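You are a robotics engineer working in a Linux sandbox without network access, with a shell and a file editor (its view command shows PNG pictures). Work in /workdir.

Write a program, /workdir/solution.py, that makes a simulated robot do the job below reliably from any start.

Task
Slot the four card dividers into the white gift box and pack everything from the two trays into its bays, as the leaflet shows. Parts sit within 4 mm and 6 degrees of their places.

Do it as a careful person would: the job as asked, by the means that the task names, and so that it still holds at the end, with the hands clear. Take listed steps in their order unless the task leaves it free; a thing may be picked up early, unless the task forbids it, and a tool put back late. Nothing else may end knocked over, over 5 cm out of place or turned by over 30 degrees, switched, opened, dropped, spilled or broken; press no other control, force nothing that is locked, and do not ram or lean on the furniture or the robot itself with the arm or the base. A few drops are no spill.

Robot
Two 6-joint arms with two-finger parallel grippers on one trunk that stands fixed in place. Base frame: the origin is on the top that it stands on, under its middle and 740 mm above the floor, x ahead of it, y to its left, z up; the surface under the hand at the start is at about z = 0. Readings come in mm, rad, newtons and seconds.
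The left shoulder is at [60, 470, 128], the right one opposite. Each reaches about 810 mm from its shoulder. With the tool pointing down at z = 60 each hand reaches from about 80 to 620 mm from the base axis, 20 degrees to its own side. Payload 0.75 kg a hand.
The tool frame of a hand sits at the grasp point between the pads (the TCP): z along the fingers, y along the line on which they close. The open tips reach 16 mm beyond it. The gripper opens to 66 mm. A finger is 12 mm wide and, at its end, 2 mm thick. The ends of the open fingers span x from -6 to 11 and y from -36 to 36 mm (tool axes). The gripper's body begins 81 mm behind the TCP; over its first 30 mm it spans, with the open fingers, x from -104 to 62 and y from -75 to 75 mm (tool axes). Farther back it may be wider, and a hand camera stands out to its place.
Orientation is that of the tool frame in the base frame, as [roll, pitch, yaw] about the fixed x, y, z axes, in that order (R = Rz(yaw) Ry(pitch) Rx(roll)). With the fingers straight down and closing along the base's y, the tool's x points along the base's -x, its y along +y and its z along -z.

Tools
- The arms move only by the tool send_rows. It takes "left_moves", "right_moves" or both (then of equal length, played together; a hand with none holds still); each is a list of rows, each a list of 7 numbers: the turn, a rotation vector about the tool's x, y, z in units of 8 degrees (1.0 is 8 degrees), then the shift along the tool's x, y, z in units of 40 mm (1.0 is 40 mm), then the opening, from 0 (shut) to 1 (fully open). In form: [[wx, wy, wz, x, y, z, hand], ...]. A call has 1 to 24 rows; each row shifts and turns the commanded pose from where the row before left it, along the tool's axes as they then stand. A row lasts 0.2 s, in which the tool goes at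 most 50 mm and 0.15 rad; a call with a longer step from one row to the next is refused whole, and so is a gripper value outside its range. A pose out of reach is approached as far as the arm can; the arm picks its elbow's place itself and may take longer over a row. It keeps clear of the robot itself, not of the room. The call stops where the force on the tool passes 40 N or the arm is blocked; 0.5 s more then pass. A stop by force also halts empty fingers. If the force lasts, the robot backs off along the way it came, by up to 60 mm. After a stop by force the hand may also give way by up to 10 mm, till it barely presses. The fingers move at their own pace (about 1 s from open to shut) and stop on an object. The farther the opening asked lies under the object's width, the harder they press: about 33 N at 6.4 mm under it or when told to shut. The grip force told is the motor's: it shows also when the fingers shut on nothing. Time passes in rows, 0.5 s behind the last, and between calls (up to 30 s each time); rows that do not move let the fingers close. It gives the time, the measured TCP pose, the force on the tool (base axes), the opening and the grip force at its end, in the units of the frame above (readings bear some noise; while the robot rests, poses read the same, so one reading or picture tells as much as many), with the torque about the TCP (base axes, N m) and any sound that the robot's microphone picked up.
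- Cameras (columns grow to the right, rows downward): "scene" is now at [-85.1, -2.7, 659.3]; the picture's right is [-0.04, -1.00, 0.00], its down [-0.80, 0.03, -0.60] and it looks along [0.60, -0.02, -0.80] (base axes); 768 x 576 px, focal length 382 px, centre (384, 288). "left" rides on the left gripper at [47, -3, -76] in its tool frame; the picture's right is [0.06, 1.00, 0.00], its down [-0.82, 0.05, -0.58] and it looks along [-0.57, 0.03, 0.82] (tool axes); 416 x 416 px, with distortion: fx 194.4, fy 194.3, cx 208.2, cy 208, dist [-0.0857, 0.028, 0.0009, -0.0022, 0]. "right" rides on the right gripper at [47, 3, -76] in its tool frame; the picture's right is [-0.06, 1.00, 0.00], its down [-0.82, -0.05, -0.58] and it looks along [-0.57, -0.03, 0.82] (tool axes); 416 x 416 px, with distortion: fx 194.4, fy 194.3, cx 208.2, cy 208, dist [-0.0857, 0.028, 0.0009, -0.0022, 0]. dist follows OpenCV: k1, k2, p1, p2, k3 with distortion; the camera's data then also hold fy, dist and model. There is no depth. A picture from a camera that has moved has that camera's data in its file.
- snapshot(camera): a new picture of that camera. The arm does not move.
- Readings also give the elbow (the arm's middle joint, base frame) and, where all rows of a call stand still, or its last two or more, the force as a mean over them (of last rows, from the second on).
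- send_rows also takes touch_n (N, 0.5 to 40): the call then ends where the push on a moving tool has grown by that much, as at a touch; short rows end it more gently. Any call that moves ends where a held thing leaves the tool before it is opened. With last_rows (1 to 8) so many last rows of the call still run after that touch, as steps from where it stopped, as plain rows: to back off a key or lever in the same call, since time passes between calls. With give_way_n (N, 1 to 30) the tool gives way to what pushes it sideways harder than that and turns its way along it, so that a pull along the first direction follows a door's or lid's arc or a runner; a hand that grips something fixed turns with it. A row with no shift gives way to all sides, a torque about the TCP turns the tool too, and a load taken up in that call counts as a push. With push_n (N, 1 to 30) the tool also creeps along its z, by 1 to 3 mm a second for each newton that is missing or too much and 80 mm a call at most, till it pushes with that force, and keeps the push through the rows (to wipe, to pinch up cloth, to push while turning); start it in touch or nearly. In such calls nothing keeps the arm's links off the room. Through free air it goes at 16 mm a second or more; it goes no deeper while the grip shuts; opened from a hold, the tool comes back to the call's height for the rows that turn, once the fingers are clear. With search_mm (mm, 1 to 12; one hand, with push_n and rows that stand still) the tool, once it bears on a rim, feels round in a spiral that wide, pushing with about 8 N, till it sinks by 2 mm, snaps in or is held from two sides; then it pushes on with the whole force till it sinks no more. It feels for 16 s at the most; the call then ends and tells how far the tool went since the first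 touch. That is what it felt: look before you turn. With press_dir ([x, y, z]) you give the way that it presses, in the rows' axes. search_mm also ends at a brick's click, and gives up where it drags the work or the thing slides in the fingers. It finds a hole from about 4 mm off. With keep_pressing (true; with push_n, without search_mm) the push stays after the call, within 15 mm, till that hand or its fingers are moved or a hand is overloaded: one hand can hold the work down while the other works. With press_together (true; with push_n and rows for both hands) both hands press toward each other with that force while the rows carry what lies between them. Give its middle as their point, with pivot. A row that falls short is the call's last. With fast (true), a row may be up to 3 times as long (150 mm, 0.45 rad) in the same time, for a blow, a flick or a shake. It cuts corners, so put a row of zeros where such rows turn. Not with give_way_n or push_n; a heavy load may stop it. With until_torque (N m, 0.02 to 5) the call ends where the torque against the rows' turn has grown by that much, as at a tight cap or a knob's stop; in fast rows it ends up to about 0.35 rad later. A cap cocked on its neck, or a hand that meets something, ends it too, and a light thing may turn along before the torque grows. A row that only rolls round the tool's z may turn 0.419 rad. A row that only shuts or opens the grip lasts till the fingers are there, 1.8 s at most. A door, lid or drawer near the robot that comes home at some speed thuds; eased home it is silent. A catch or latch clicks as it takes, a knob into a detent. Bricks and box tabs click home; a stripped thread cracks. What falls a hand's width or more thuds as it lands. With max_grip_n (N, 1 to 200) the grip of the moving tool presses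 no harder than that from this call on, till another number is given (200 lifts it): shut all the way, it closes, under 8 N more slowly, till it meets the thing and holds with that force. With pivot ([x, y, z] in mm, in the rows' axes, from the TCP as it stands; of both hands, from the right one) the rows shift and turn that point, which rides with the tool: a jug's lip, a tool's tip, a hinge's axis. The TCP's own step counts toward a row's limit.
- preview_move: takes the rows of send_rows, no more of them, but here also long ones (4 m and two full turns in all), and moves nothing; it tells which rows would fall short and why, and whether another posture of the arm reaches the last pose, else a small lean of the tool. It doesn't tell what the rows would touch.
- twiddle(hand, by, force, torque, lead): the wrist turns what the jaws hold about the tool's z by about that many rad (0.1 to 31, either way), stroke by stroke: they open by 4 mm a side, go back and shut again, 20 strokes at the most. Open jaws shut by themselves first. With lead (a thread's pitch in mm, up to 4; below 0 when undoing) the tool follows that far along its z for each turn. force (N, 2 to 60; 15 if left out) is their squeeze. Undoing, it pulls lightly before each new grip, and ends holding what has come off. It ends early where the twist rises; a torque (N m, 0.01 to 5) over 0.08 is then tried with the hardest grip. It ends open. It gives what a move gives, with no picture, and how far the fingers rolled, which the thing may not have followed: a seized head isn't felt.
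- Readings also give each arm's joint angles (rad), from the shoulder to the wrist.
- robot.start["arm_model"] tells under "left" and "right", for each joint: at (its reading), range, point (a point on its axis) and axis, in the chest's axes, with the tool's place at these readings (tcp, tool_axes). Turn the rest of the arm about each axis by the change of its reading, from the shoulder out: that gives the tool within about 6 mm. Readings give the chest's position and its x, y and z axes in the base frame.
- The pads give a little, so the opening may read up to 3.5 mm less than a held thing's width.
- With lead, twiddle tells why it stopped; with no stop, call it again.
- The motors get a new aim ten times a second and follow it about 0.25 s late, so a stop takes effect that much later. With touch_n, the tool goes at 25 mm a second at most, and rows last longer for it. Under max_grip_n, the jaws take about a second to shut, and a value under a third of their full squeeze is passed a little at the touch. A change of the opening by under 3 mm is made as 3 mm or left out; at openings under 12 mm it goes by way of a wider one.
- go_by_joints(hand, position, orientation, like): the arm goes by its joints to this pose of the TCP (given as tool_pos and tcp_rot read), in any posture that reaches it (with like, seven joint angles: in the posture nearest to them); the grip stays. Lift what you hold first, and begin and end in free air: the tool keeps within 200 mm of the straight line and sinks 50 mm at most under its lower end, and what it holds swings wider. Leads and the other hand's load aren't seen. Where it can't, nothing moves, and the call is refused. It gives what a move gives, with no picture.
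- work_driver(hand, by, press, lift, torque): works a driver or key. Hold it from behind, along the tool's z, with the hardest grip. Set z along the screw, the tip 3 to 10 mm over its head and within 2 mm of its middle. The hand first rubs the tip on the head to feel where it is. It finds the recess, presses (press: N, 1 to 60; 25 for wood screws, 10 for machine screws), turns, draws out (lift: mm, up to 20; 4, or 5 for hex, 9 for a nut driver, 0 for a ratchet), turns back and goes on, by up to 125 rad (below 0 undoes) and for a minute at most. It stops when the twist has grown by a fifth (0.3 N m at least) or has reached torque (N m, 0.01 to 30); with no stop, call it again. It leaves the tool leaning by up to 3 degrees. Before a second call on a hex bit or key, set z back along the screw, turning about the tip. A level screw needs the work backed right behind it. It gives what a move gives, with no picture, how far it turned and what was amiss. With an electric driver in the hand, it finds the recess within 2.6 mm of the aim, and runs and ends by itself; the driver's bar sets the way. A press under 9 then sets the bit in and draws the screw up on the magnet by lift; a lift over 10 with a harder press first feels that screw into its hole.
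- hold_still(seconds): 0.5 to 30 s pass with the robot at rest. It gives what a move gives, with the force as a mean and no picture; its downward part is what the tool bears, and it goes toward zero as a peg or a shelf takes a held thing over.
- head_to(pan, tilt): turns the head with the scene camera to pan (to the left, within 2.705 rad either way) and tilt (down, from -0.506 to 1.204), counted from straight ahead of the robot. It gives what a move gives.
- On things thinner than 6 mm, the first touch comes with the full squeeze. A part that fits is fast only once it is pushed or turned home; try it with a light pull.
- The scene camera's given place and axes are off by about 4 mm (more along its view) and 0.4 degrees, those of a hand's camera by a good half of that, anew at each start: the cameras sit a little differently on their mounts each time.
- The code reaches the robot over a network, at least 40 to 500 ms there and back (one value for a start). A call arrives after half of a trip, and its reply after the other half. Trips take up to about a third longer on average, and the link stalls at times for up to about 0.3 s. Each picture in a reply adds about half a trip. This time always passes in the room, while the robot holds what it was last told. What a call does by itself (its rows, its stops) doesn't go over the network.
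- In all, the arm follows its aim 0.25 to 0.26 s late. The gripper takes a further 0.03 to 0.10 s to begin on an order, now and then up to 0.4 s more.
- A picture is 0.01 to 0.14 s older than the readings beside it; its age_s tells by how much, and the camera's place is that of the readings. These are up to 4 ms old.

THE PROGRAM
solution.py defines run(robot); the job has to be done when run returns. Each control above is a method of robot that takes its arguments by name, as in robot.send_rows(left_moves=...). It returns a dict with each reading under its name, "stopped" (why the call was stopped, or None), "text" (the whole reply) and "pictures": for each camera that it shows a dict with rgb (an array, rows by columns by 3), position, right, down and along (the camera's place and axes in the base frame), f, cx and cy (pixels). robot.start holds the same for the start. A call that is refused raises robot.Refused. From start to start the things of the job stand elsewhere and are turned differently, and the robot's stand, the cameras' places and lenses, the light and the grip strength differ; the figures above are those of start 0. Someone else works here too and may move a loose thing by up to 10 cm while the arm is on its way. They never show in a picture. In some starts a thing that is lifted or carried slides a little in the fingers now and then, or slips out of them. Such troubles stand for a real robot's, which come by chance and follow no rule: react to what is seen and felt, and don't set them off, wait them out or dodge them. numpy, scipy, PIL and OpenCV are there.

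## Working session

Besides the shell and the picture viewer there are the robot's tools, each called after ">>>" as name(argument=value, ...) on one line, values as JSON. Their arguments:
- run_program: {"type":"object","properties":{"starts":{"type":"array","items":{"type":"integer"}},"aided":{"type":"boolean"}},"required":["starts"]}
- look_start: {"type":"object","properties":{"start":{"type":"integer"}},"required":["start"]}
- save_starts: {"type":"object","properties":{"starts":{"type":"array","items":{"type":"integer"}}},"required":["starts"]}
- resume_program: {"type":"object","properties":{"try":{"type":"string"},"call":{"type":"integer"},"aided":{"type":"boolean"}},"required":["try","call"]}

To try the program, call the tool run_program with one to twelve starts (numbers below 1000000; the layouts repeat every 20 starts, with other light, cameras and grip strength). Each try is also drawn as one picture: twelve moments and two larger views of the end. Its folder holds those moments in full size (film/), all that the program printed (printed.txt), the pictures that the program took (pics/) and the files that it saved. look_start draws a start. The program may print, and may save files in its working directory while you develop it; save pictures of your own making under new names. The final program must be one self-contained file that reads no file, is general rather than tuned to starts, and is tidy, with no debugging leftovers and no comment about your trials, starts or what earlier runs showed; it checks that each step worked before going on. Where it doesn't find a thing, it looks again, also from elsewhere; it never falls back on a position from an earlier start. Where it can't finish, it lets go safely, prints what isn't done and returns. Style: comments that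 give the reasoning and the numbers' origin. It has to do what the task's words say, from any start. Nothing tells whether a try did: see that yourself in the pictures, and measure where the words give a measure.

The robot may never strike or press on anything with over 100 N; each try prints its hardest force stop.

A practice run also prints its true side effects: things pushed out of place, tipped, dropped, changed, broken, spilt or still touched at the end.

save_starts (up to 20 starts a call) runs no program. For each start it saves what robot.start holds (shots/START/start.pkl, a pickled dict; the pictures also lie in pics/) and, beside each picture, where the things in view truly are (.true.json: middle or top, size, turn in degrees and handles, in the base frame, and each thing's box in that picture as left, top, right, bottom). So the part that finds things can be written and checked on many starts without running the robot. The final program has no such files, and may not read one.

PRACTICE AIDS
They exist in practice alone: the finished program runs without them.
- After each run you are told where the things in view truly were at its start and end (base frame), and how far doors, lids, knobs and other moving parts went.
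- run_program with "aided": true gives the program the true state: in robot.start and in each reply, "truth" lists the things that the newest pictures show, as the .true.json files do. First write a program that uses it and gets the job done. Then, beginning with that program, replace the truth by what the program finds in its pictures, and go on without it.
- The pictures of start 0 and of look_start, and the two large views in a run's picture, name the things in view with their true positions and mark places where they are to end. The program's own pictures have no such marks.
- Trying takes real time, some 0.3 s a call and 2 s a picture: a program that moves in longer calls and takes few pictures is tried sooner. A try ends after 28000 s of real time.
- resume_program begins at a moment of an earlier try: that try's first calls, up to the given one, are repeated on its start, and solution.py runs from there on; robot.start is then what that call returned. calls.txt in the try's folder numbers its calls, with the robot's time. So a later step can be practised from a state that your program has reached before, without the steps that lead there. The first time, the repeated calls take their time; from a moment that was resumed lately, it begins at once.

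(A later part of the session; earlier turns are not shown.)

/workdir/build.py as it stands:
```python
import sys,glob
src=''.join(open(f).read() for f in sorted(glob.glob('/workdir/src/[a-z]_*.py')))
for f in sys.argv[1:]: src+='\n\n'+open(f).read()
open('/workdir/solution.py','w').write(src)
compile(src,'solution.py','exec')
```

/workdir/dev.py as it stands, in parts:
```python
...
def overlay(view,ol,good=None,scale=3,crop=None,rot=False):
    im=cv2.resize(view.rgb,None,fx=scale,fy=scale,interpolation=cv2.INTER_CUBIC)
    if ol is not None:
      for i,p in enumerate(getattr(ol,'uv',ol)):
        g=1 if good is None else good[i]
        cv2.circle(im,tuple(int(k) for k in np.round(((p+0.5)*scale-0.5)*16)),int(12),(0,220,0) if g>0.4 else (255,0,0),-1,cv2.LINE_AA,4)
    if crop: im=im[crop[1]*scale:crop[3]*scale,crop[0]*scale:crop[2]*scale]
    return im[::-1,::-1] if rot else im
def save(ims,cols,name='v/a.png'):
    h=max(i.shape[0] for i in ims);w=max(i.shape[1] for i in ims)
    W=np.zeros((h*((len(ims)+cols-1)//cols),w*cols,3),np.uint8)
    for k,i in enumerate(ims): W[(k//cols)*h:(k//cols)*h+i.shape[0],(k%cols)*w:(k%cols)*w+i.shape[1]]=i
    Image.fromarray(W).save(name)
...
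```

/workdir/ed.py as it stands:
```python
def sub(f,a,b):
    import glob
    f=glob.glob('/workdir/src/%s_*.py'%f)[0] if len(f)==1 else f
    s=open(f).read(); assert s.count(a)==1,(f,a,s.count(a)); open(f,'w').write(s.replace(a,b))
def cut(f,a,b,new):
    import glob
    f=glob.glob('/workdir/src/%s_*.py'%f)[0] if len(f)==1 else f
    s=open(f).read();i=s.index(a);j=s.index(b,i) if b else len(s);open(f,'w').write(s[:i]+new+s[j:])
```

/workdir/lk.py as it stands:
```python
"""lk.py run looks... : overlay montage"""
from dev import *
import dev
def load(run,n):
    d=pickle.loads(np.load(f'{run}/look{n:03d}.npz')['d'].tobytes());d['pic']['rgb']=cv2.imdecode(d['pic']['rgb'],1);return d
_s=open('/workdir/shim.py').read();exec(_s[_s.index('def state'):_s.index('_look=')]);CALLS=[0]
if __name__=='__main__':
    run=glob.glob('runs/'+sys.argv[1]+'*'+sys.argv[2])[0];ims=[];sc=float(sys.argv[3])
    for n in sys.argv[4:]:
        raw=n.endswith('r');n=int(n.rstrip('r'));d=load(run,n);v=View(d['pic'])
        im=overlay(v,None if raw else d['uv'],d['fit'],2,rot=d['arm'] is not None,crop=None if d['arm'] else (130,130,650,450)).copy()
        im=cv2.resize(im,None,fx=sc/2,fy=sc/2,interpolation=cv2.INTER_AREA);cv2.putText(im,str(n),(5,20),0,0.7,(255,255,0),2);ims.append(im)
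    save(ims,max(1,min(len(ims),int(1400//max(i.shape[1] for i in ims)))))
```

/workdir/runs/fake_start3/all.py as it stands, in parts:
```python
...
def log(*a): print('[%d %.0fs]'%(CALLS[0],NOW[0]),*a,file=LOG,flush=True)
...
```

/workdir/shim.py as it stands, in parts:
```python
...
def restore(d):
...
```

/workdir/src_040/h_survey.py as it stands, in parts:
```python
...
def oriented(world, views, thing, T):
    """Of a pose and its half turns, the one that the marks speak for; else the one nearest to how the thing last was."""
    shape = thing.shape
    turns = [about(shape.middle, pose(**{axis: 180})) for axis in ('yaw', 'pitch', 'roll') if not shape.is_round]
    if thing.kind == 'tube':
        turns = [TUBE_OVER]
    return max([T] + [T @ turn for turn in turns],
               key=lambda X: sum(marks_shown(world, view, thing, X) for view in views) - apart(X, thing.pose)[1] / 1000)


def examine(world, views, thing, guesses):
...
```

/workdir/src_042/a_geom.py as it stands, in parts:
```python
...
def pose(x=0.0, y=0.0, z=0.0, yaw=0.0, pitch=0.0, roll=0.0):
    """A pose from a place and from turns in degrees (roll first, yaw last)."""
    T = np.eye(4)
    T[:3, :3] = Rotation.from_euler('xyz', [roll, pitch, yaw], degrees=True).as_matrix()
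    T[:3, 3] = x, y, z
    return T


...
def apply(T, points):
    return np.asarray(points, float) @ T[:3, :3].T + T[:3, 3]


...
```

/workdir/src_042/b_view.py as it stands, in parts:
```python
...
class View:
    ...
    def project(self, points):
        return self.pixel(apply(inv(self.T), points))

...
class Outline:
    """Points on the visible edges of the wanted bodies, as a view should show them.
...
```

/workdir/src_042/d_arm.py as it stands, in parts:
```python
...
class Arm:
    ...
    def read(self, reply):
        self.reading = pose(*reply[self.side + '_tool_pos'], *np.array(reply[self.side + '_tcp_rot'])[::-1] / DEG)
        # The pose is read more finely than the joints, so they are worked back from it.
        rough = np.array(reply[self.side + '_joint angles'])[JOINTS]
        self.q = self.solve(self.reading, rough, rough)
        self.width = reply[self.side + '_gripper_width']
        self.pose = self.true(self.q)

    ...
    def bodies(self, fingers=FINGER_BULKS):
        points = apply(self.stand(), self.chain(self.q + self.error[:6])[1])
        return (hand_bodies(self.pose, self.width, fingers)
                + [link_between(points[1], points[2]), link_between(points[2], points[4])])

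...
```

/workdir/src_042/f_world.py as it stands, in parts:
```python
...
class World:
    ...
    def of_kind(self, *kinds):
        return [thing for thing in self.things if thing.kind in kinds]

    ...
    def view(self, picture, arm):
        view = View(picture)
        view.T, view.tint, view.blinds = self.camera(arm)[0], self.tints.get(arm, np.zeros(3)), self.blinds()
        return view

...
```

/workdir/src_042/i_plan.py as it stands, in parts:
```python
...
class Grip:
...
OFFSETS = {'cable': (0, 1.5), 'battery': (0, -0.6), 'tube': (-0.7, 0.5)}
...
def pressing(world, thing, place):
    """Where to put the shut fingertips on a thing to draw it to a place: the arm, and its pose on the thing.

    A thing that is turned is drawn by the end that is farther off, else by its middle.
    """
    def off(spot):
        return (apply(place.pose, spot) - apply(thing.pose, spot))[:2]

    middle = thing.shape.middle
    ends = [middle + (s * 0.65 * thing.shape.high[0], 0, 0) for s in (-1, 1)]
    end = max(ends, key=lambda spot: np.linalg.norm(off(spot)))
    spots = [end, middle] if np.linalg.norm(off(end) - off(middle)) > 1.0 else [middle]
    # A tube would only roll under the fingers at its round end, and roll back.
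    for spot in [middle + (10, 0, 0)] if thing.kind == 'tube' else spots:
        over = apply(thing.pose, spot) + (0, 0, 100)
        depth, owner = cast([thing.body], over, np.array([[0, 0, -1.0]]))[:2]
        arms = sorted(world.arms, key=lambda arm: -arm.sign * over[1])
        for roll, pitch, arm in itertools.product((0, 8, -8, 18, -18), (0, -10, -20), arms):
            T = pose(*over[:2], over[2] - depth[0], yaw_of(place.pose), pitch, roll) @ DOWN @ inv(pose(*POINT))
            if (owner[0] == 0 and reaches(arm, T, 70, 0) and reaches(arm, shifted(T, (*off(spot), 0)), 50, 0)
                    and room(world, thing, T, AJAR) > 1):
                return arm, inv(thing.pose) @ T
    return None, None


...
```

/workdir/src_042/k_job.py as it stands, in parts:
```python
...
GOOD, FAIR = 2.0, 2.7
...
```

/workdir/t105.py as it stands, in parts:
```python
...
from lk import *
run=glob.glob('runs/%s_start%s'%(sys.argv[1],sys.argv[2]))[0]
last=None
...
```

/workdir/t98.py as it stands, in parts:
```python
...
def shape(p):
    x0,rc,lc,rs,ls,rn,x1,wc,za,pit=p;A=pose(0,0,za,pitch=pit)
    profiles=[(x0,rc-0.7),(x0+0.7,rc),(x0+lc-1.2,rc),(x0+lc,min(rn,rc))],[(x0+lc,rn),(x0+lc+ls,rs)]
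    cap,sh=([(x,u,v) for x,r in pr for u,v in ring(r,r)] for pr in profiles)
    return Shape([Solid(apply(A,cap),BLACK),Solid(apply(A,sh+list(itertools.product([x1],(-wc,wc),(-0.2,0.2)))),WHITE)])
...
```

```bash
cd /workdir && f=$(ls shots/*/pics/*scene*.true.json | head -1); python3 -c "
import json,sys
d=json.load(open('$f'));d=d['things'] if isinstance(d,dict) else d
for t in d:
    if t['name'] in('cream gift tube','white gift box','tea carton'): print(t)
"; cat shim.py | sed -n 1,125p | cut -c1-260
```

```text
{'name': 'white gift box', 'centre': [377.0, -21.0, 31.0], 'size': [259.0, 190.0, 62.0], 'yaw': -78.0, 'tilt': 0, 'foot_top_z': [0.0, 62.0], 'box': [312, 240, 461, 354]}
{'name': 'cream gift tube', 'centre': [418.0, -223.0, 18.0], 'size': [39.0, 112.0, 28.0], 'yaw': -87.0, 'tilt': 2, 'foot_top_z': [2.0, 34.0], 'box': [461, 260, 488, 302]}
{'name': 'cream gift tube', 'centre': [422.0, -287.0, 18.0], 'size': [39.0, 112.0, 28.0], 'yaw': -87.0, 'tilt': 2, 'foot_top_z': [2.0, 34.0], 'box': [489, 259, 518, 300]}
{'name': 'tea carton', 'centre': [329.0, -411.0, 19.0], 'size': [38.0, 54.0, 30.0], 'yaw': 3.0, 'tilt': 0, 'foot_top_z': [4.0, 34.0], 'box': [557, 296, 596, 322]}
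# ---- development shim
import pickle, time, traceback, functools
np.set_printoptions(precision=1, suppress=True, linewidth=200)
LOG=open('log.txt','w');CALLS=[0];NOW=[0.0];LOOKS=[];TRUTH=[None];RIG=[None]
def log(*a): print('[%d %.0fs]'%(CALLS[0],NOW[0]),*a,file=LOG,flush=True)
class Counting:
    def __init__(s,r): s.r=r;s.start=r.start;s.Refused=r.Refused
    def __getattr__(s,n):
        f=getattr(s.r,n)
        def g(**k):
            CALLS[0]+=1;r=f(**k);NOW[0]=r.get('t',NOW[0])
            if n=='snapshot': TRUTH[0]=r.get('truth')
            if n!='snapshot' and not r.get('stopped') is None: log('STOPPED',r['stopped'])
            if 'out of reach' in r['text']: log('TEXT',r['text'][:400])
            if r.get('heard'): log('SOUND',r['heard'])
            return r
        return g
def state(w,full=False):
    d=dict(arms=[{k:(v.copy() if hasattr(v,'copy') else v) for k,v in vars(a).items()} for a in w.arms],head=w.head.copy(),
      things=[dict({k:v for k,v in vars(t).items() if k not in('shape','holder','tried','before')},grip=t.grip and dict(vars(t.grip)),holder=None if t.holder is None else t.holder.side if isinstance(t.holder,Arm) else w.things.index(t.holder)) for t in w.thing
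      tints={None if k is None else k.side:v for k,v in w.tints.items()},calls=CALLS[0])
    d['doubt']=w.doubt.copy() if full else np.zeros(0)
    return d
def restore(d):
    w=World.__new__(World);w.arms=[]
    for v in d['arms']:
        a=Arm.__new__(Arm);vars(a).update({k:(x.copy() if hasattr(x,'copy') else x) for k,x in v.items()});w.arms.append(a)
    side={a.side:a for a in w.arms};w.head=d['head'];w.doubt=d['doubt'].copy();w.things=[]
    for v in d['things']:
        t=Thing(v['kind'],v['at']);vars(t).update(v);w.things.append(t)
        if t.grip: t.grip=Grip(**t.grip)
    for t in w.things: t.holder=side[t.holder] if isinstance(t.holder,str) else None if t.holder is None else w.things[t.holder]
    for t in w.of_kind('tray'):
        if t.pose[1,3]>0: t.shape=SHAPES['tray with rack']
    w.tints={side.get(k):v for k,v in d['tints'].items()}
    return w
def st6(T): return step_of(T)*[1,1,1,1/DEG,1/DEG,1/DEG]
_look=World.look;_agree=agreement;LAST={}
def agreement(view,outline,fit,number):
    if len(set(outline.body))>1: LAST.update(uv=outline.uv,fit=fit)
    return _agree(view,outline,fit,number)
def look(self,picture,arm,*a,**k):
    before=state(self,True);c0=self.camera(arm)[0].copy();v=_look(self,picture,arm,*a,**k);n=len(LOOKS);LOOKS.append(0)
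    log('look',n,arm.side if arm else 'scene','fit %.2f innov %.1f %.2f'%(v.fit,*apart(c0,v.T)),' '.join('%s:%.2f'%(t.kind[:5],t.match) for t in self.things if t.points>25 and t.match<0.2)[:70])
    pic=dict(picture,rgb=cv2.imencode('.png',np.asarray(picture['rgb']))[1])
    np.savez_compressed('look%03d.npz'%n,d=np.frombuffer(pickle.dumps(dict(before=before,after=state(self),pic=pic,arm=arm.side if arm else None,uv=LAST.get('uv'),fit=LAST.get('fit'),truth=TRUTH[0])),np.uint8))
    return v
World.look=look
NAMES={'box':'white gift box','insert':'bottle insert','bottle':'gift bottle','battery':'spare battery','charger':'travel charger','tube':'cream gift tube','cable':'coiled cable','tea':'tea carton'}
def true_off(w,thing):
    """true middle and believed middle in the box frame"""
    tr=TRUTH[0]
    if not tr: return ''
    tr=tr['things'] if isinstance(tr,dict) else tr
    c=[t for t in tr if t['name']==NAMES.get(thing.kind,thing.kind)];b=[t for t in tr if t['name']=='white gift box']
    if not c: return ''
    t=min(c,key=lambda t:np.linalg.norm(t['centre']-thing.middle));B=w.box.pose
    sh=(b[0]['centre']-w.box.middle)*[1,1,0] if b else 0
    return 'TRUE %s yaw %d tilt %d est %s'%(apply(inv(B),t['centre']-sh),(t['yaw']+(0 if thing.kind=='short divider' else 90)-yaw_of(B)+90)%180-90,t['tilt'],apply(inv(B),thing.middle))
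def wrap(owner,name,before=None,after=None):
    f=getattr(owner,name) if owner else globals()[name]
    @functools.wraps(f)
    def g(*a,**k):
        s=before(*a,**k) if before else None
        r=f(*a,**k)
        if after: after(r,s,*a,**k)
        return r
    setattr(owner,name,g) if owner else globals().update({name:g})
_ti=Trouble.__init__
Trouble.__init__=lambda s,m:(log('TROUBLE',m),_ti(s,m))[1]
wrap(World,'chase',lambda w,v,t,*d:(t.pose,t.match),lambda r,s,w,v,t,*d:r and log('CHASED',t.kind,'from %.2f by'%s[1],st6(inv(s[0])@t.pose)))
wrap(Rig,'follow',None,lambda r,s,rig,a,t,*d,**k:log(' follow',t.kind[:5],'%.2f/%d'%(t.match,t.points),'on %.2f'%(rig.world.support(rig.world.ground(t.middle),100) if rig.world.ground(t.middle) else 1),true_off(rig.world,t)))
wrap(None,'seek',lambda w,v,t,*a:(t.pose,t.match),lambda r,s,w,v,t,*a:log('SEEK',t.kind,'%.2f'%s[1],r is not None and st6(inv(s[0])@r)))
wrap(None,'examine',None,lambda r,s,w,v,t,g,c:log('examine',len(g),'%.2f'%r[0]))
wrap(None,'take',lambda rig,a,t,g:log('== take',t.kind,a.side,t.middle,'grip',g.tool[:3,3],Rotation.from_matrix((t.pose@g.tool@DOWN)[:3,:3]).as_euler('xyz',degrees=True),'w',g.width))
wrap(None,'seat_in_hand',lambda w,a,t,g:log('gripped',a.width,st6(inv(t.pose@g.tool)@a.pose)))
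wrap(Delivery,'plan',None,lambda r,s,d:log('release',st6(d.release),'bottom %.1f'%d.bottom(),'at',d.place.local[:3,3]))
def _insp(r,s,d):
    z=lowest(*d.thing.body);log('inspect z %.1f'%z,'off',st6(inv(d.aim(z)@d.thing.local)@d.thing.pose),'miss %.1f'%d.miss(z),'slid %.1f'%d.slide_since(s),'inhand',st6(d.thing.local@d.thing.grip.tool)[[0,2,4]])
wrap(Delivery,'inspect',lambda d:d.thing.local,_insp)
wrap(Delivery,'let_go',None,lambda r,s,d:log('PLACED',d.thing.kind,'%.2f/%d'%(d.thing.match,d.thing.points),st6(inv(d.place.pose)@d.thing.pose)))
def _fing(r,s,rig,arm,opening,force=None):
    t=rig.held(arm)
    if TRUTH[0] and t and opening>0: rig.picture(arm);log(' opened',true_off(rig.world,t))
wrap(Rig,'fingers',None,_fing)
def _cp(rig,step,packed):
    n=PACKING.index(step);pickle.dump((state(rig.world,True),[rig.world.things.index(t) for t in packed]),open('cp%02d.pkl'%n,'wb'));log('CHECKPOINT',n)
wrap(None,'pack_step',_cp)
def _fin(r,s,rig):
    w=rig.world;rig.look(None)
    for t in w.things:
        if t.rides_on(w.box): log('FINAL',t.kind,st6(inv(w.box.pose)@t.pose),'%.2f'%t.match)
    pickle.dump(state(w,True),open('final.pkl','wb'))
wrap(None,'finish',None,_fin)
wrap(None,'route',lambda *a:time.process_time(),lambda r,s,*a:log('route %.1f s'%(time.process_time()-s),r and st6(r[2].local)))
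wrap(None,'recover',lambda *a:time.process_time(),lambda r,s,rig,t,v:log('RECOVERED',t.kind,'%.0f s'%(time.process_time()-s),t.middle,'yaw %.0f tilt %.0f'%(yaw_of(t.pose),tilt_of(t.pose)),true_off(rig.world,t)))
wrap(None,'ease',lambda rig,t,p:log('== ease',t.kind,st6(inv(p.pose)@t.pose)),lambda r,s,rig,t,p:log('EASED',t.kind,'%.2f/%d'%(t.match,t.points),st6(inv(p.pose)@t.pose)))
wrap(Rig,'drag',None,lambda r,s,rig,a,sh,tu:log(" drag",sh,round(tu,1),'went',r))
def _send(r,s,rig,arm,w,pace=0,force=None,**k):
    if force is not None: log('  force',np.array(force),'tip',apply(arm.pose,(0,0,TIP)))
wrap(Rig,'send',None,_send)
_run=run;RESUME=None;UNTIL=99
def run(robot):
    global take_stock,pack_step,Rig
    if RESUME:
        d,done=pickle.load(open('/workdir/runs/%s/cp%02d.pkl'%RESUME,'rb'));_ps=pack_step;CALLS[0]=d['calls']
        def init(rig,r):
            rig.robot=r;rig.world=restore(d);rig.arms=rig.world.arms;r.start=dict(r.start,pictures=pickle.load(open('/workdir/shots/0/start.pkl','rb'))['pictures'])
        Rig.__init__=init;take_stock=lambda rig:None
        def pack_step(rig,step,packed):
            n=PACKING.index(step)
            if n<RESUME[1]: packed[rig.world.things[done[n]]]=Place(rig.world.box,pose(step[1],step[2],FLOOR+step[3]))
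            elif n<UNTIL: _ps(rig,step,packed)
    _run(Counting(robot))
wrap(None,'look_over',lambda *a:log('== look over'))
```

```bash
cd /workdir && export OMP_NUM_THREADS=1 OPENBLAS_NUM_THREADS=1; awk '/CHECKPOINT 4/,/CHECKPOINT 5/' runs/041_start60/log.txt | cut -c1-170 | grep -v "force" | head -90; grep -n "def overlay" -A22 dev.py
```

```text
[353 564s] CHECKPOINT 4
[353 564s] route 7.0 s [135.   0.   0.   0.   0.   0.]
[353 564s] == take tube right [ 413.8 -227.5   17.6] grip [-23.    0.   23.5] [ 0.1 -0.5  2.6] w 23.5
[358 584s] look 122 right fit 0.83 innov 0.7 0.11 
[358 584s]  follow tube 0.94/131 on 0.81 TRUE [   2.1 -206.9   18.2] yaw -8 tilt 2 est [   1.3 -207.6   17.7]
[361 588s] look 123 right fit 0.79 innov 0.1 0.03 
[361 588s]  follow tube 0.91/143 on 0.79 TRUE [   2.1 -206.9   18.2] yaw -8 tilt 2 est [   1.4 -207.6   17.7]
[365 593s] look 124 right fit 0.78 innov 0.2 0.02 
[365 593s]  follow tube 0.92/155 on 0.78 TRUE [   2.1 -206.9   18.2] yaw -8 tilt 2 est [   1.5 -207.6   17.7]
[366 596s] gripped 23.0 8.0 [ 0.4 -1.   1.1  0.   0.4  0.4]
[368 600s] release [0. 0. 0. 0. 0. 0.] bottom 1.3 at [135.   0.   0.]
[370 604s] look 125 right fit 0.65 innov 0.3 0.29 
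[370 604s]  follow tube 0.59/131 on 1.00 TRUE [-225.1   71.1   42.8] yaw -9 tilt 2 est [-224.1   71.9   41.3]
[370 604s] inspect z 28.8 off [ 0.  -1.6  0.1 -0.4 -0.2  1.6] miss 3.1 slid 2.6 inhand [-0.8 -0.2 -0.5]
[370 604s] release [0. 0. 0. 0. 0. 0.] bottom 1.3 at [135.   0.   0.]
[373 607s] look 126 right fit 0.60 innov 0.0 0.00 
[373 607s]  follow tube 0.60/132 on 1.00 TRUE [-224.9   72.1   27.8] yaw -11 tilt 2 est [-223.5   72.7   26. ]
[373 607s] inspect z 13.3 off [ 0.4 -0.5  0.3  0.1 -0.5 -0. ] miss 0.5 slid 0.6 inhand [-1.1  0.3 -0.6]
[376 610s] look 127 right fit 0.62 innov 0.0 0.00 
[376 610s]  follow tube 0.62/133 on 1.00 TRUE [-224.8   72.1   14.8] yaw -11 tilt 1 est [-223.4   73.3   13. ]
[376 610s] inspect z 0.7 off [ 0.3  0.1 -0.1 -0.   0.1  0.4] miss 0.4 slid 0.5 inhand [-1.2  0.6 -0.7]
[378 612s]  opened TRUE [-224.8   72.1   13.8] yaw -11 tilt 2 est [-223.4   73.3   13. ]
[382 617s] look 128 right fit 0.71 innov 0.8 0.20 
[382 617s]  follow tube 0.94/110 on 1.00 TRUE [-224.7   72.6   14. ] yaw -11 tilt 2 est [-224.6   73.9   13.8]
[382 617s] PLACED tube 0.94/110 [-0.6  0.1 -0.  -0.   0.   1.1]
[382 617s] route 4.7 s [ 32.5 106.4   4.    0.    0.    0. ]
[382 617s] == take tube left [135.3   0.1  13.8] grip [-23.    0.   25.5] [-0.   0.   1.1] w 23.5
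[386 631s] look 129 left fit 0.77 innov 1.0 0.11 
[386 631s]  follow tube 0.91/128 on 1.00 TRUE [-224.5   73.    14. ] yaw -11 tilt 2 est [-224.9   74.2   13.9]
[390 636s] look 130 left fit 0.75 innov 0.3 0.10 
[390 636s]  follow tube 0.90/145 on 1.00 TRUE [-224.5   73.2   14.1] yaw -11 tilt 2 est [-224.9   74.1   13.9]
[394 641s] look 131 left fit 0.87 innov 0.0 0.00 box:0.15
[394 641s]  follow tube 0.87/155 on 1.00 TRUE [-224.5   73.2   14.1] yaw -11 tilt 2 est [-225.    74.2   14. ]
[395 644s] gripped 23.0 7.8 [0.1 0.8 0.4 0.1 0.2 0.1]
[397 648s] release [-0.5 -0.2 23.8  8.  -5.   0.3] bottom 25.9 at [ 32.5 106.4   4. ]
[401 656s] look 132 right fit 0.71 innov 0.6 0.08 
[401 656s] look 133 left fit 0.79 innov 0.4 0.05 
[401 656s]  follow tube 0.53/171 on 0.77 TRUE [ 31.4 102.8 113. ] yaw 0 tilt 10 est [ 32.8 102.5 111.7]
[401 656s] inspect z 96.2 off [ 1.  -1.9 -0.   0.1  0.2 -0.9] miss 2.7 slid 1.8 inhand [-0.4  0.2 -0. ]
[406 662s] look 134 right fit 0.71 innov 0.1 0.01 
[406 662s] look 135 left fit 0.76 innov 0.2 0.10 
[406 662s]  follow tube 0.56/165 on 0.74 TRUE [ 29.5 104.2  89. ] yaw 1 tilt 10 est [ 31.7 104.3  87.7]
[406 662s] inspect z 72.0 off [ 0.  -0.1  0.  -0.3 -0.   0.2] miss 0.3 slid 0.4 inhand [-0.6  0.4 -0.1]
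[411 668s] look 136 right fit 0.71 innov 0.1 0.00 
[411 668s] look 137 left fit 0.75 innov 0.3 0.07 
[411 668s]  follow tube 0.50/167 on 0.73 TRUE [ 29.4 104.2  60. ] yaw 0 tilt 10 est [ 31.  104.2  58.9]
[411 668s] inspect z 43.4 off [-0.8 -0.1 -0.   0.3  0.2 -0.1] miss 0.8 slid 0.4 inhand [-0.6  0.6  0. ]
[415 673s] look 138 right fit 0.72 innov 0.1 0.02 
[415 673s] look 139 left fit 0.74 innov 0.2 0.03 
[415 673s]  follow tube 0.57/147 on 0.72 TRUE [ 29.5 104.1  43. ] yaw 0 tilt 10 est [ 30.7 103.6  41.5]
[415 673s] inspect z 25.9 off [-1.1 -0.8  0.1 -0.2  0.2 -0.2] miss 1.1 slid 0.3 inhand [-0.6  0.7  0.1]
[417 675s]  opened TRUE [ 29.7 105.1  18. ] yaw 0 tilt 2 est [ 30.8 103.5  40.4]
[422 680s] look 140 right fit 0.73 innov 0.1 0.01 
[422 680s] look 141 left fit 0.80 innov 0.6 0.06 
[422 680s]  follow tube 0.65/105 on 0.77 TRUE [ 29.7 105.1  18. ] yaw 0 tilt 2 est [ 30.6 104.8  17.8]
[422 680s] PLACED tube 0.65/105 [-2.7 -1.6 -0.   0.  -0.4  0.9]
[422 680s] == ease tube [-3.4 -0.1 -0.   0.  -0.4  0.9]
[427 691s] look 142 right fit 0.78 innov 0.4 0.06 
[427 691s] look 143 left fit 0.71 innov 0.2 0.06 
[427 691s]  follow tube 0.56/151 on 0.78 TRUE [ 29.7 105.1  18.1] yaw 0 tilt 2 est [ 30.9 104.5  17.7]
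[442 720s]  drag [3.1 0.9 0. ] -0.9 went [ 4.5  0.8 -0. ]
[447 726s] look 144 right fit 0.76 innov 0.1 0.02 
[447 726s] look 145 left fit 0.72 innov 0.6 0.08 
[447 726s]  follow tube 0.56/150 on 0.78 TRUE [ 29.2 103.2  18.1] yaw 0 tilt 2 est [ 30.7 103.7  17.6]
[447 726s] EASED tube 0.56/150 [-3.3 -1.2 -0.2  0.  -0.2  0.7]
[447 726s] == ease tube [-3.3 -1.2 -0.2  0.  -0.2  0.7]
[452 738s] look 146 right fit 0.79 innov 0.3 0.10 
[452 738s] look 147 left fit 0.74 innov 0.2 0.10 
[452 738s]  follow tube 0.51/144 on 0.79 TRUE [ 29.2 103.2  18.1] yaw 0 tilt 2 est [ 30.6 103.6  17.5]
[470 771s]  drag [3.1 1.9 0. ] -0.8 went [4.3 2.4 0. ]
[475 777s] look 148 right fit 0.80 innov 0.1 0.06 
[475 777s] look 149 left fit 0.72 innov 0.6 0.06 
[475 777s]  follow tube 0.59/146 on 0.79 TRUE [ 29.3 105.2  18.2] yaw 0 tilt 2 est [ 30.8 104.8  17.8]
[475 777s] EASED tube 0.59/146 [-3.3 -0.1 -0.1  0.  -0.2  0.2]
[475 777s] CHECKPOINT 5
8:def overlay(view,ol,good=None,scale=3,crop=None,rot=False):
9-    im=cv2.resize(view.rgb,None,fx=scale,fy=scale,interpolation=cv2.INTER_CUBIC)
10-    if ol is not None:
11-      for i,p in enumerate(getattr(ol,'uv',ol)):
12-        g=1 if good is None else good[i]
13-        cv2.circle(im,tuple(int(k) for k in np.round(((p+0.5)*scale-0.5)*16)),int(12),(0,220,0) if g>0.4 else (255,0,0),-1,cv2.LINE_AA,4)
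14-    if crop: im=im[crop[1]*scale:crop[3]*scale,crop[0]*scale:crop[2]*scale]
15-    return im[::-1,::-1] if rot else im
16-def save(ims,cols,name='v/a.png'):
17-    h=max(i.shape[0] for i in ims);w=max(i.shape[1] for i in ims)
18-    W=np.zeros((h*((len(ims)+cols-1)//cols),w*cols,3),np.uint8)
19-    for k,i in enumerate(ims): W[(k//cols)*h:(k//cols)*h+i.shape[0],(k%cols)*w:(k%cols)*w+i.shape[1]]=i
20-    Image.fromarray(W).save(name)
21-def toolpose(r,side):
22-    T=np.eye(4);T[:3,3]=r[side+'_tool_pos'];T[:3,:3]=Rotation.from_euler('xyz',r[side+'_tcp_rot']).as_matrix();return T
23-def ortho(view,T,xr,yr,z,res=0.5,grid=10,lab=20):
24-    xs=np.arange(xr[1],xr[0],-res)-res/2; ys=np.arange(yr[1],yr[0],-res)-res/2
25-    X,Y=np.meshgrid(xs,ys,indexing='ij'); uv=view.project(apply(T,np.stack([X,Y,X*0+z],-1))).astype(np.float32)
26-    im=cv2.remap(view.rgb,uv,None,cv2.INTER_CUBIC)
27-    if grid:
28-        for x in range(int(np.ceil(xr[0]/grid))*grid,int(xr[1])+1,grid):
29-            for y in range(int(np.ceil(yr[0]/grid))*grid,int(yr[1])+1,grid):
30-                r,c=int(round((xr[1]-x)/res)),int(round((yr[1]-y)/res)); im[max(r-1,0):r+1,max(c-1,0):c+1]=(255,0,0) if x%50 or y%50 else (0,0,255)
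```

```bash
cd /workdir && export OMP_NUM_THREADS=1 OPENBLAS_NUM_THREADS=1; cat > t108.py <<'E'
"""t108.py run start kind looks : zoomed overlay of one thing's outline"""
from lk import *
run=glob.glob('runs/%s_start%s'%(sys.argv[1],sys.argv[2]))[0];ims=[]
for n in sys.argv[4:]:
    d=load(run,int(n));w=restore(d['after']);w.doubt=d['before']['doubt'];arm={a.side:a for a in w.arms}[d['arm']];v=w.view(d['pic'],arm)
    t=min(w.of_kind(sys.argv[3]),key=lambda t:np.linalg.norm(t.middle-v.T[:3,3])-500*(t.holder in w.arms or t.holder is w.box))
    ol=Outline(v,[t.body]+w.bodies(t)+v.blinds,[0],2.0)
    uv=v.project(apply(t.pose,t.shape.corners));c=(uv.min(0)+uv.max(0))/2;h=int(np.ptp(uv,axis=0).max()/2+10);c=np.clip(c,h,416-h).astype(int)
    sc=int(np.ceil(250/h));im=overlay(v,ol,None,sc,(c[0]-h,c[1]-h,c[0]+h,c[1]+h),True);im=cv2.resize(im,(500,500),interpolation=cv2.INTER_AREA);cv2.putText(im,n,(5,20),0,0.7,(255,255,0),2);ims.append(im)
save(ims,3)
E
rm -f v/a.png; python3 t108.py 041 60 tube 122 128 132 133 140 141
```

```text
(no output)
```

View /workdir/v/a.png

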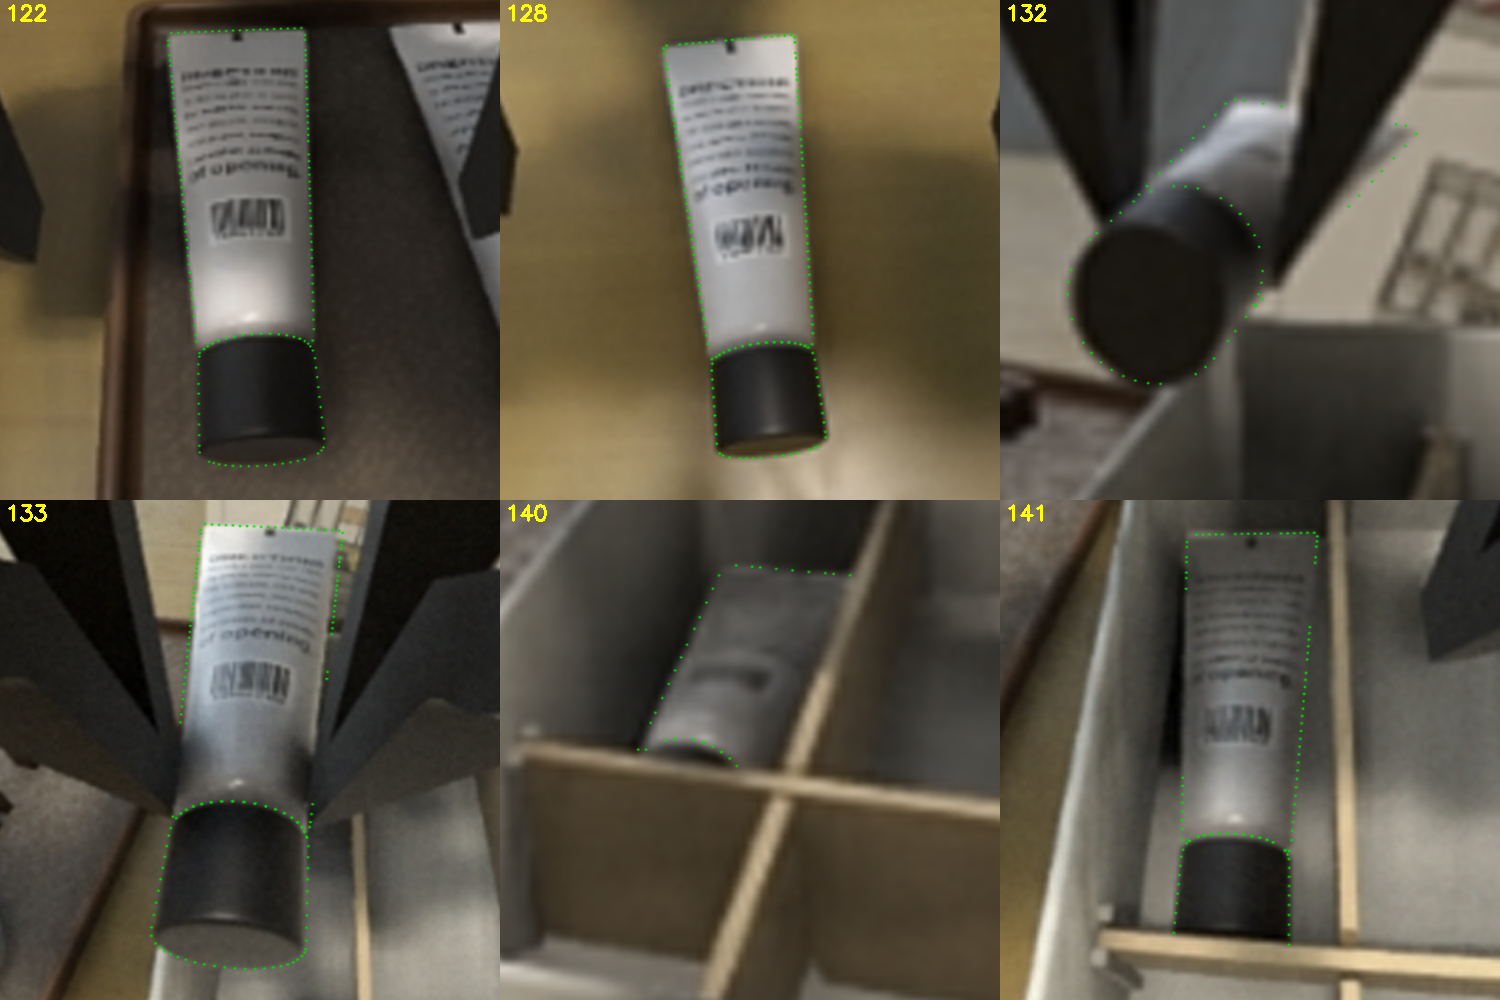

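```bash
cd /workdir && cat > t109.py <<'E'
"""t109.py runs : tubes before and after release, and what easing does"""
import re,glob,sys,numpy as np
np.set_printoptions(precision=1,suppress=True,linewidth=200)
def vec(s): return [np.array(x.split(),float) for x in re.findall(r'\[([-\d. ]+)\]',s)]
R={0:[],1:[]}
for f in sorted(sum((glob.glob('runs/%s_start*/log.txt'%r) for r in sys.argv[1:]),[])):
    L=open(f).read().split('\n');held=False
    for i,l in enumerate(L):
        if '== take' in l: held='tube' in l
        if ' release ' in l: rel,at=vec(l)
        if 'follow tube' in l and 'TRUE' in l: prev=fol if 'fol' in dir() else None;fol=vec(l)
        if 'inspect' in l: off=vec(l)[0]
        if 'PLACED tube' in l and at[2]>0:
            k=int(at[1]<80);g=np.array([33.25,(104.9,57.8)[k]])
            R[k].append(np.r_[rel[[2,3,4]],at[:2]-g,off[:2],prev[1][:2]-g,prev[0][:2]-g,fol[0][:2]-g,fol[1][:2]-g,fol[0][2]])
        if 'EASED tube' in l: print(f[5:16],'ease',[x for x in L[i-5:i] if 'drag' in x][0].split('drag')[1],'true moved',(fol[0]-prev[0]))
print('z roll pitch | aim | off | est before | true before | true after | est after | z')
for k in R: a=np.array(R[k]);print(a[:,[0,1,2,3,4,5,6,9,10,11,12,15]]);print('mean',a.mean(0));print('sd  ',a.std(0))
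E
python3 t109.py 032 041
```

```text
032_start42 ease  [ 2.1  1.1 -0. ] went [3.1 0.8 0. ] true moved [-1.1  1.  -0.1]
032_start43 ease  [3.1 2.7 0. ] went [2.9 3.4 0. ] true moved [1.8 2.1 0.1]
032_start47 ease  [ 2.7  0.2 -0. ] went [ 3.1 -0.3 -0. ] true moved [ 0.9 -0.1 -0.1]
032_start48 ease  [ 1.9  1.9 -0. ] went [1.9 2.5 0. ] true moved [0.9 3.  0. ]
041_start60 ease  [3.1 0.9 0. ] -0.9 went [ 4.5  0.8 -0. ] true moved [-0.5 -1.9  0. ]
041_start60 ease  [3.1 1.9 0. ] -0.8 went [4.3 2.4 0. ] true moved [0.1 2.  0.1]
041_start60 ease  [3.2 0.7 0. ] -0.2 went [ 3.1  0.6 -0. ] true moved [ 0.9 -0.2  0. ]
041_start63 ease  [2.9 2.  0. ] -2.4 went [2.8 1.6 0. ] true moved [0.7 1.1 0. ]
041_start65 ease  [ 2.4 -0.   0. ] -0.9 went [ 3.1 -0.5 -0. ] true moved [1. 0. 0.]
041_start68 ease  [ 3.2 -0.2 -0. ] -1.7 went [ 3.7 -0.7 -0. ] true moved [-1. -1.  0.]
041_start68 ease  [2.3 0.6 0. ] -1.5 went [2.2 0.5 0. ] true moved [0. 1. 0.]
z roll pitch | aim | off | est before | true before | true after | est after | z
[[23.6  8.  -0.  -1.1  0.   0.3 -0.4 -1.8 -3.5 -2.1 -1.3 18. ]
 [22.3  8.  -0.  -1.1  0.   0.3 -0.3 -0.6 -2.1 -1.6 -1.1 18.3]
 [22.   8.  -0.  -1.1  0.  -0.4 -0.8 -1.9 -3.  -1.9 -1.9 18.4]
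 [27.8  8.   0.  -1.1  0.   0.4  0.1 -1.4 -2.5 -2.6 -3.4 17.9]
 [23.1  8.   0.  -1.1  0.  -0.4  0.4 -1.  -1.6 -2.9 -0.7 18.1]
 [24.9  8.  -0.  -1.1  0.  -0.6  0.  -2.1 -3.  -3.1 -1.9 18.1]
 [23.6  8.  -0.  -1.1  0.   0.7  0.5 -1.4 -1.5 -1.6  0.5 17.9]
 [22.3  8.   0.  -1.1  0.  -0.1 -0.  -1.6 -2.6 -2.4 -1.5 18. ]
 [23.   8.   0.  -1.1  0.   0.5 -0.6 -1.4 -1.9 -2.4 -2.8 18.3]
 [26.5  8.  -0.  -1.1  0.   0.   0.3 -1.6 -1.5 -1.6 -0.5 18. ]
 [24.5  8.  -0.  -1.1  0.  -0.2 -0.4 -2.1 -2.  -2.1  0.  17.8]
 [23.8  8.  -5.  -0.8  1.5 -1.1 -0.8 -3.8 -0.8 -3.6  0.2 18. ]
 [25.1  8.  -5.  -0.8  1.5 -0.8 -0.2 -3.4 -0.6 -1.6  0.5 18.2]
 [24.7  8.  -5.  -0.8  1.5 -0.1 -0.4 -2.6 -1.1 -2.6 -0.1 18. ]
 [31.6  8.   0.  -0.8  1.5  0.1 -0.4  0.1 -0.8 -1.8 -2.8 18. ]
 [24.   8.  -5.  -0.8  1.5  0.1  0.6 -2.4  0.2 -1.2  0.3 18.3]
 [25.6  8.  -5.  -0.8  1.5 -0.5  0.5 -2.9 -0.6 -2.9 -0.5 17.9]
 [25.6  8.  -5.  -0.8  1.5 -0.8 -0.1 -1.6 -0.8 -1.6 -0.8 18. ]
 [23.2  8.  -5.  -0.8  1.5  0.2 -0.8 -2.4 -1.9 -1.1 -0.1 17.9]
 [25.7  8.  -5.  -0.8  1.5 -0.9  0.1 -2.6 -0.1 -1.6 -1.1 18. ]
 [25.3  8.  -5.  -0.8  1.5 -0.5 -0.4 -1.6 -1.4 -0.4 -1.5 17.8]]
mean [24.7  8.  -2.1 -1.   0.7 -0.2 -0.1 -1.4 -1.5 -1.9 -1.6 -2.  -1.  -1.7 -0.7 18. ]
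sd   [2.1 0.  2.5 0.2 0.7 0.5 0.4 0.7 0.8 0.9 1.  0.7 1.1 0.5 0.9 0.2]
[[19.9  0.   0.  -1.1  0.  -0.4 -0.  -2.6 -0.5 -2.4 -0.6 18.1]
 [17.6  0.   0.  -1.1  0.  -0.1  0.4 -1.6 -0.1 -2.6  0.  18.3]
 [17.6  0.   0.  -1.1  0.  -0.5  0.6 -1.1  0.1 -2.1  0.2 18.2]
 [15.2  0.   0.  -1.1  0.   0.4  0.2 -1.1 -0.4 -1.2  0.6 18. ]
 [19.3  0.   0.  -1.1  0.  -0.  -1.  -1.6 -1.8 -2.6 -1.8 18.2]
 [17.6  0.   0.  -1.1  0.  -1.1 -0.2 -2.9  0.1 -3.1  0.1 18.2]
 [14.6  0.   0.  -1.1  0.   0.8 -0.2 -0.5  0.5 -0.5  0.5 18.2]
 [16.4  0.   0.  -1.1  0.  -0.4  0.1 -2.2 -0.7 -2.2 -0.7 18.2]
 [15.8  0.   0.  -1.1  0.  -0.2  0.9 -1.6  1.4 -2.6  0.4 18.1]
 [18.7  0.   0.  -1.1  0.  -0.3 -0.  -1.6  0.6 -1.6  0.5 17.8]
 [17.6  0.   0.  -1.1  0.  -0.5  0.7 -1.9  1.1 -3.9  1.1 17.9]
 [21.1  0.   0.  -0.8  0.5  0.3  0.2 -0.4  1.7 -1.4  1.9 18.2]
 [19.3  0.   0.  -0.8  0.5 -0.7  0.6 -0.6  1.6 -1.6  1.5 18.3]
 [15.8  0.   0.  -0.8  0.5 -0.3 -0.5 -0.5 -0.2 -1.6 -0.1 18.2]
 [17.   0.   0.  -0.8  0.5 -1.  -0.2 -1.   0.1 -1.  -0.8 18.1]
 [19.9  0.   0.  -0.8  0.5  0.5 -0.5 -0.   0.2 -1.   0.1 18.2]
 [19.3  0.   0.  -0.8  0.5 -0.6  0.  -0.8  1.4 -1.8  1.5 18.1]
 [18.2  0.   0.  -0.8  0.5 -0.8 -0.7 -0.   1.2 -1.   0.2 18.2]
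 [17.   0.   0.  -0.8  0.5  0.1 -0.1 -0.  -0.4 -1.  -0.3 18. ]
 [17.   0.   0.  -0.8  0.5  0.3  0.6  0.1  1.   0.1  2.  18.3]
 [19.3  0.   0.  -0.8  0.5 -0.1  0.3 -0.   1.5 -0.   1.5 18. ]]
mean [17.8  0.   0.  -1.   0.2 -0.2  0.1 -0.7  0.3 -1.1  0.4 -1.7  0.4 -1.4  0.6 18.1]
sd   [1.7 0.  0.  0.2 0.2 0.5 0.5 0.8 0.5 0.9 0.9 1.  0.9 0.7 0.7 0.1]
```

```bash
cd /workdir && cat > e83.py <<'E'
from ed import *
sub('i',"""    # A tube would only roll under the fingers at its round end, and roll back.
    for spot in [middle + (10, 0, 0)] if thing.kind == 'tube' else spots:
""","""    if thing.kind == 'tube':
        # Drawn sideways by its cap, a tube only rolls; drawn lengthwise by its sloping face, it slips away.
        along, across = np.abs(off(middle) @ place.pose[:2, :2])
        spots = [middle + (x, 0, 0) for x in ((-41, -37, 10) if along > across else (10,))]
    for spot in spots:
""")
E
python3 e83.py; cat extra.py; cat > extra.py <<'E'
RESUME=('041_start60',4);UNTIL=6
OFFSETS['tube']=(-3,0.5);FAIR=1.2
look_over=lambda *a:None
E
python3 build.py shim.py extra.py; grep -n "CHECKPOINT 4" runs/041_start6[0358]/log.txt
```

```text
_run3=run;_take3=take
def run(robot):
    global RESUME,UNTIL,take,look_over
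    t=robot.start['t'];look_over=lambda *a:None
    RESUME,UNTIL=min([(469,('032_start49',3),6),(2238,('032_start45',17),18),(1845,('032_start41',13),14)],key=lambda x:abs(x[0]-t))[1:]
    if UNTIL==6:
        n=[2]
        def take(rig,arm,thing,grip):
            _take3(rig,arm,thing,grip);n[0]-=1
            if n[0]>=0: raise Trouble('EVENT test')
    _run3(robot)
runs/041_start60/log.txt:257:[353 564s] CHECKPOINT 4
runs/041_start63/log.txt:250:[348 718s] CHECKPOINT 4
runs/041_start65/log.txt:262:[355 599s] CHECKPOINT 4
runs/041_start68/log.txt:257:[350 563s] CHECKPOINT 4
```

>>> resume_program(try="041_start60", call=353, aided=true)

```text
start 60: the program ran to its end; ended at 952 s after 227 calls; force stops 0; side effects: none; picture: runs/043_start60/film.png
truly, at the start (base frame, mm): white gift box middle [377.0, -21.0, 31.0], turned -78.0 degrees; short divider middle [442.0, 290.0, 22.0], turned -90.0 degrees; short divider middle [410.0, 290.0, 22.0], turned -90.0 degrees; short divider middle [378.0, 291.0, 22.0], turned -90.0 degrees; long divider middle [475.0, 290.0, 22.0], turned -90.0 degrees; bottle insert middle [259.0, 204.0, 19.0], turned -90.0 degrees; gift bottle middle [255.0, -384.0, 46.0], turned -87.0 degrees; gift bottle middle [258.0, -444.0, 46.0], turned -87.0 degrees; spare battery middle [287.0, 399.0, 36.0], turned -90.0 degrees; travel charger middle [322.0, 283.0, 16.0], turned -90.0 degrees; cream gift tube middle [418.0, -223.0, 18.0], turned -87.0 degrees; spare battery middle [286.0, 341.0, 36.0], turned -90.0 degrees; travel charger middle [258.0, 284.0, 16.0], turned -90.0 degrees; cream gift tube middle [422.0, -287.0, 18.0], turned -87.0 degrees; coiled cable middle [325.0, 203.0, 13.0], turned 0.0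 degrees; tea carton middle [329.0, -411.0, 19.0], turned 3.0 degrees
truly, at the end (base frame, mm): white gift box middle [374.0, -18.0, 31.0], turned -77.0 degrees; short divider middle [356.0, 61.0, 22.0], turned 12.0 degrees; short divider middle [366.0, 15.0, 22.0], turned 13.0 degrees; short divider middle [386.0, -73.0, 22.0], turned 13.0 degrees; long divider middle [347.0, -24.0, 22.0], turned -77.0 degrees; bottle insert middle [259.0, 203.0, 19.0], turned -90.0 degrees; gift bottle middle [255.0, -384.0, 46.0], turned -87.0 degrees; gift bottle middle [258.0, -444.0, 46.0], turned -87.0 degrees; spare battery middle [287.0, 399.0, 36.0], turned -90.0 degrees; travel charger middle [322.0, 283.0, 16.0], turned -90.0 degrees; cream gift tube middle [383.0, 91.0, 18.0], turned -77.0 degrees; spare battery middle [286.0, 341.0, 36.0], turned -90.0 degrees; travel charger middle [258.0, 284.0, 16.0], turned -90.0 degrees; cream gift tube middle [393.0, 46.0, 18.0], turned -79.0 degrees; coiled cable middle [325.0, 203.0, 13.0], turned 0.0 degrees; tea carton middle [329.0, -411.0, 19.0], turned 3.0 degrees
```

```bash
cd /workdir && cat runs/043_start60/printed.txt; grep -E "==|PLACED|EASED|drag|TROUBLE|force|follow tube" runs/043_start60/log.txt | awk '/PLACED/{n++} n>=2' | cut -c1-150 | grep -v "TRUE \[ *-*[0-9.]* -2[0-9][0-9]" | head -70
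```

```text
[427 679s] PLACED tube 0.70/112 [-0.7 -2.9 -0.  -0.  -0.3  2.3]
[427 679s] == ease tube [-3.7 -2.4 -0.  -0.  -0.3  2.3]
[432 690s]  follow tube 0.68/93 on 0.80 TRUE [ 29.3 102.1  18.1] yaw 2 tilt 2 est [ 30.4 102.3  17.8]
[442 711s]   force [ 0.  0. -3.] tip [340.4  74.8  26. ]
[443 714s]   force [ 0.  0. -3.] tip [340.2  79.2  26.2]
[444 715s]   force [ 0.4  0.1 -3. ] tip [341.3  78.2  25.6]
[445 717s]   force [ 0.7  0.3 -3. ] tip [342.4  78.8  25.4]
[446 718s]   force [ 0.8  0.4 -3. ] tip [343.1  79.   25.8]
[447 720s]   force [ 0.9  0.6 -3. ] tip [343.4  80.2  25.9]
[448 721s]   force [ 0.  0. -3.] tip [343.5  80.   25.9]
[448 721s]  drag [2.8 5.  0. ] -2.4 went [ 3.   5.6 -0. ]
[453 727s]  follow tube 0.54/99 on 0.79 TRUE [ 33.3 103.3  19.2] yaw 0 tilt 10 est [ 33.4 102.9  17.8]
[453 727s] EASED tube 0.54/99 [-0.6 -2.1 -0.  -0.1 -0.2 -0.5]
[453 727s] == ease tube [-0.6 -2.1 -0.  -0.1 -0.2 -0.5]
[458 738s]  follow tube 0.69/128 on 0.78 TRUE [ 33.4 103.3  19.3] yaw 0 tilt 10 est [ 33.5 102.5  17.8]
[470 763s]   force [ 0.  0. -3.] tip [396.7  87.4  19.1]
[471 765s]   force [ 0.  0. -3.] tip [396.3  88.5  19.6]
[472 766s]   force [ 0.1  0.2 -3. ] tip [396.3  89.4  19.6]
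[473 767s]   force [ 0.2  0.4 -3. ] tip [395.8  91.   19.7]
[474 768s]   force [ 0.  0. -3.] tip [395.8  91.3  19.6]
[474 768s]  drag [0.1 2.7 0. ] 1.1 went [-0.9  3.6  0. ]
[479 774s]  follow tube 0.75/126 on 0.78 TRUE [ 32.1 104.6  18.3] yaw 0 tilt 2 est [ 32.9 104.2  17.8]
[479 774s] EASED tube 0.75/126 [-1.1 -0.7 -0.1 -0.  -0.   0.2]
[479 774s] == take tube right [ 417.8 -291.5   17.5] grip [-27.4   0.   22.9] [ -0.2 -16.2   2.5] w 23.5
[500 813s]  follow tube 0.50/169 on 0.82 TRUE [ 27.6  55.4 103.1] yaw 1 tilt 5 est [ 29.3  54.9 102.6]
[504 818s]  follow tube 0.55/180 on 0.80 TRUE [31.  56.6 82.1] yaw 0 tilt 5 est [32.4 55.7 81. ]
[509 825s]  follow tube 0.58/177 on 0.79 TRUE [31.3 57.6 58.1] yaw 0 tilt 5 est [32.6 56.9 56.9]
[514 831s]  follow tube 0.58/135 on 0.76 TRUE [31.5 58.5 36.1] yaw 0 tilt 5 est [33.1 57.9 34.9]
[521 838s]  follow tube 0.66/109 on 0.80 TRUE [31.3 57.6 18.1] yaw 1 tilt 2 est [31.8 58.2 17.8]
[521 838s] PLACED tube 0.66/109 [ 0.7 -0.1 -0.   0.  -0.1  1.4]
[521 838s] == ease tube [-2.3  0.4 -0.   0.  -0.1  1.4]
[526 854s]  follow tube 0.61/98 on 0.79 TRUE [31.2 57.6 18.1] yaw 1 tilt 2 est [31.6 57.7 17.8]
[536 875s]   force [ 0.  0. -3.] tip [351.5  33.1  25.9]
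[537 877s]   force [ 0.  0. -3.] tip [351.7  32.8  24.7]
[538 879s]   force [ 0.3  0.2 -3. ] tip [352.   33.2  25.2]
[539 880s]   force [ 0.5  0.4 -3. ] tip [352.8  33.2  25.3]
[540 881s]   force [ 0.7  0.6 -3. ] tip [353.7  34.1  25.6]
[541 882s]   force [ 0.  0. -3.] tip [353.9  34.1  25.5]
[541 882s]  drag [2.3 1.4 0. ] -1.2 went [ 2.3  1.1 -0. ]
[546 888s]  follow tube 0.69/99 on 0.80 TRUE [31.9 56.4 18.1] yaw -1 tilt 2 est [33.1 56.5 17.8]
[546 888s] EASED tube 0.69/99 [-1.  -1.3 -0.  -0.1 -0.2 -1.1]
[546 888s] == ease tube [-1.  -1.3 -0.  -0.1 -0.2 -1.1]
[551 899s]  follow tube 0.73/126 on 0.78 TRUE [31.8 56.5 18.2] yaw -1 tilt 2 est [33.1 56.4 17.8]
[564 925s]   force [ 0.  0. -3.] tip [405.6  43.6  19. ]
[565 927s]   force [ 0.  0. -3.] tip [405.3  44.4  19.4]
[566 929s]   force [ 0.1  0.2 -3. ] tip [405.4  44.8  19.2]
[567 930s]   force [ 0.3  0.3 -3. ] tip [405.6  45.   19.3]
[568 931s]   force [ 0.4  0.4 -3. ] tip [405.7  45.2  19.4]
[569 932s]   force [ 0.6  0.5 -3. ] tip [406.6  45.2  18.8]
[570 934s]   force [ 0.  0. -3.] tip [406.7  45.2  19. ]
[570 934s]  drag [0.6 1.8 0. ] 1.3 went [ 1.1  1.5 -0. ]
[575 939s]  follow tube 0.74/130 on 0.78 TRUE [32.2 58.5 18.2] yaw -1 tilt 2 est [33.5 57.9 17.8]
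[575 939s] EASED tube 0.74/130 [-0.6  0.1 -0.  -0.   0.1 -1.6]
```

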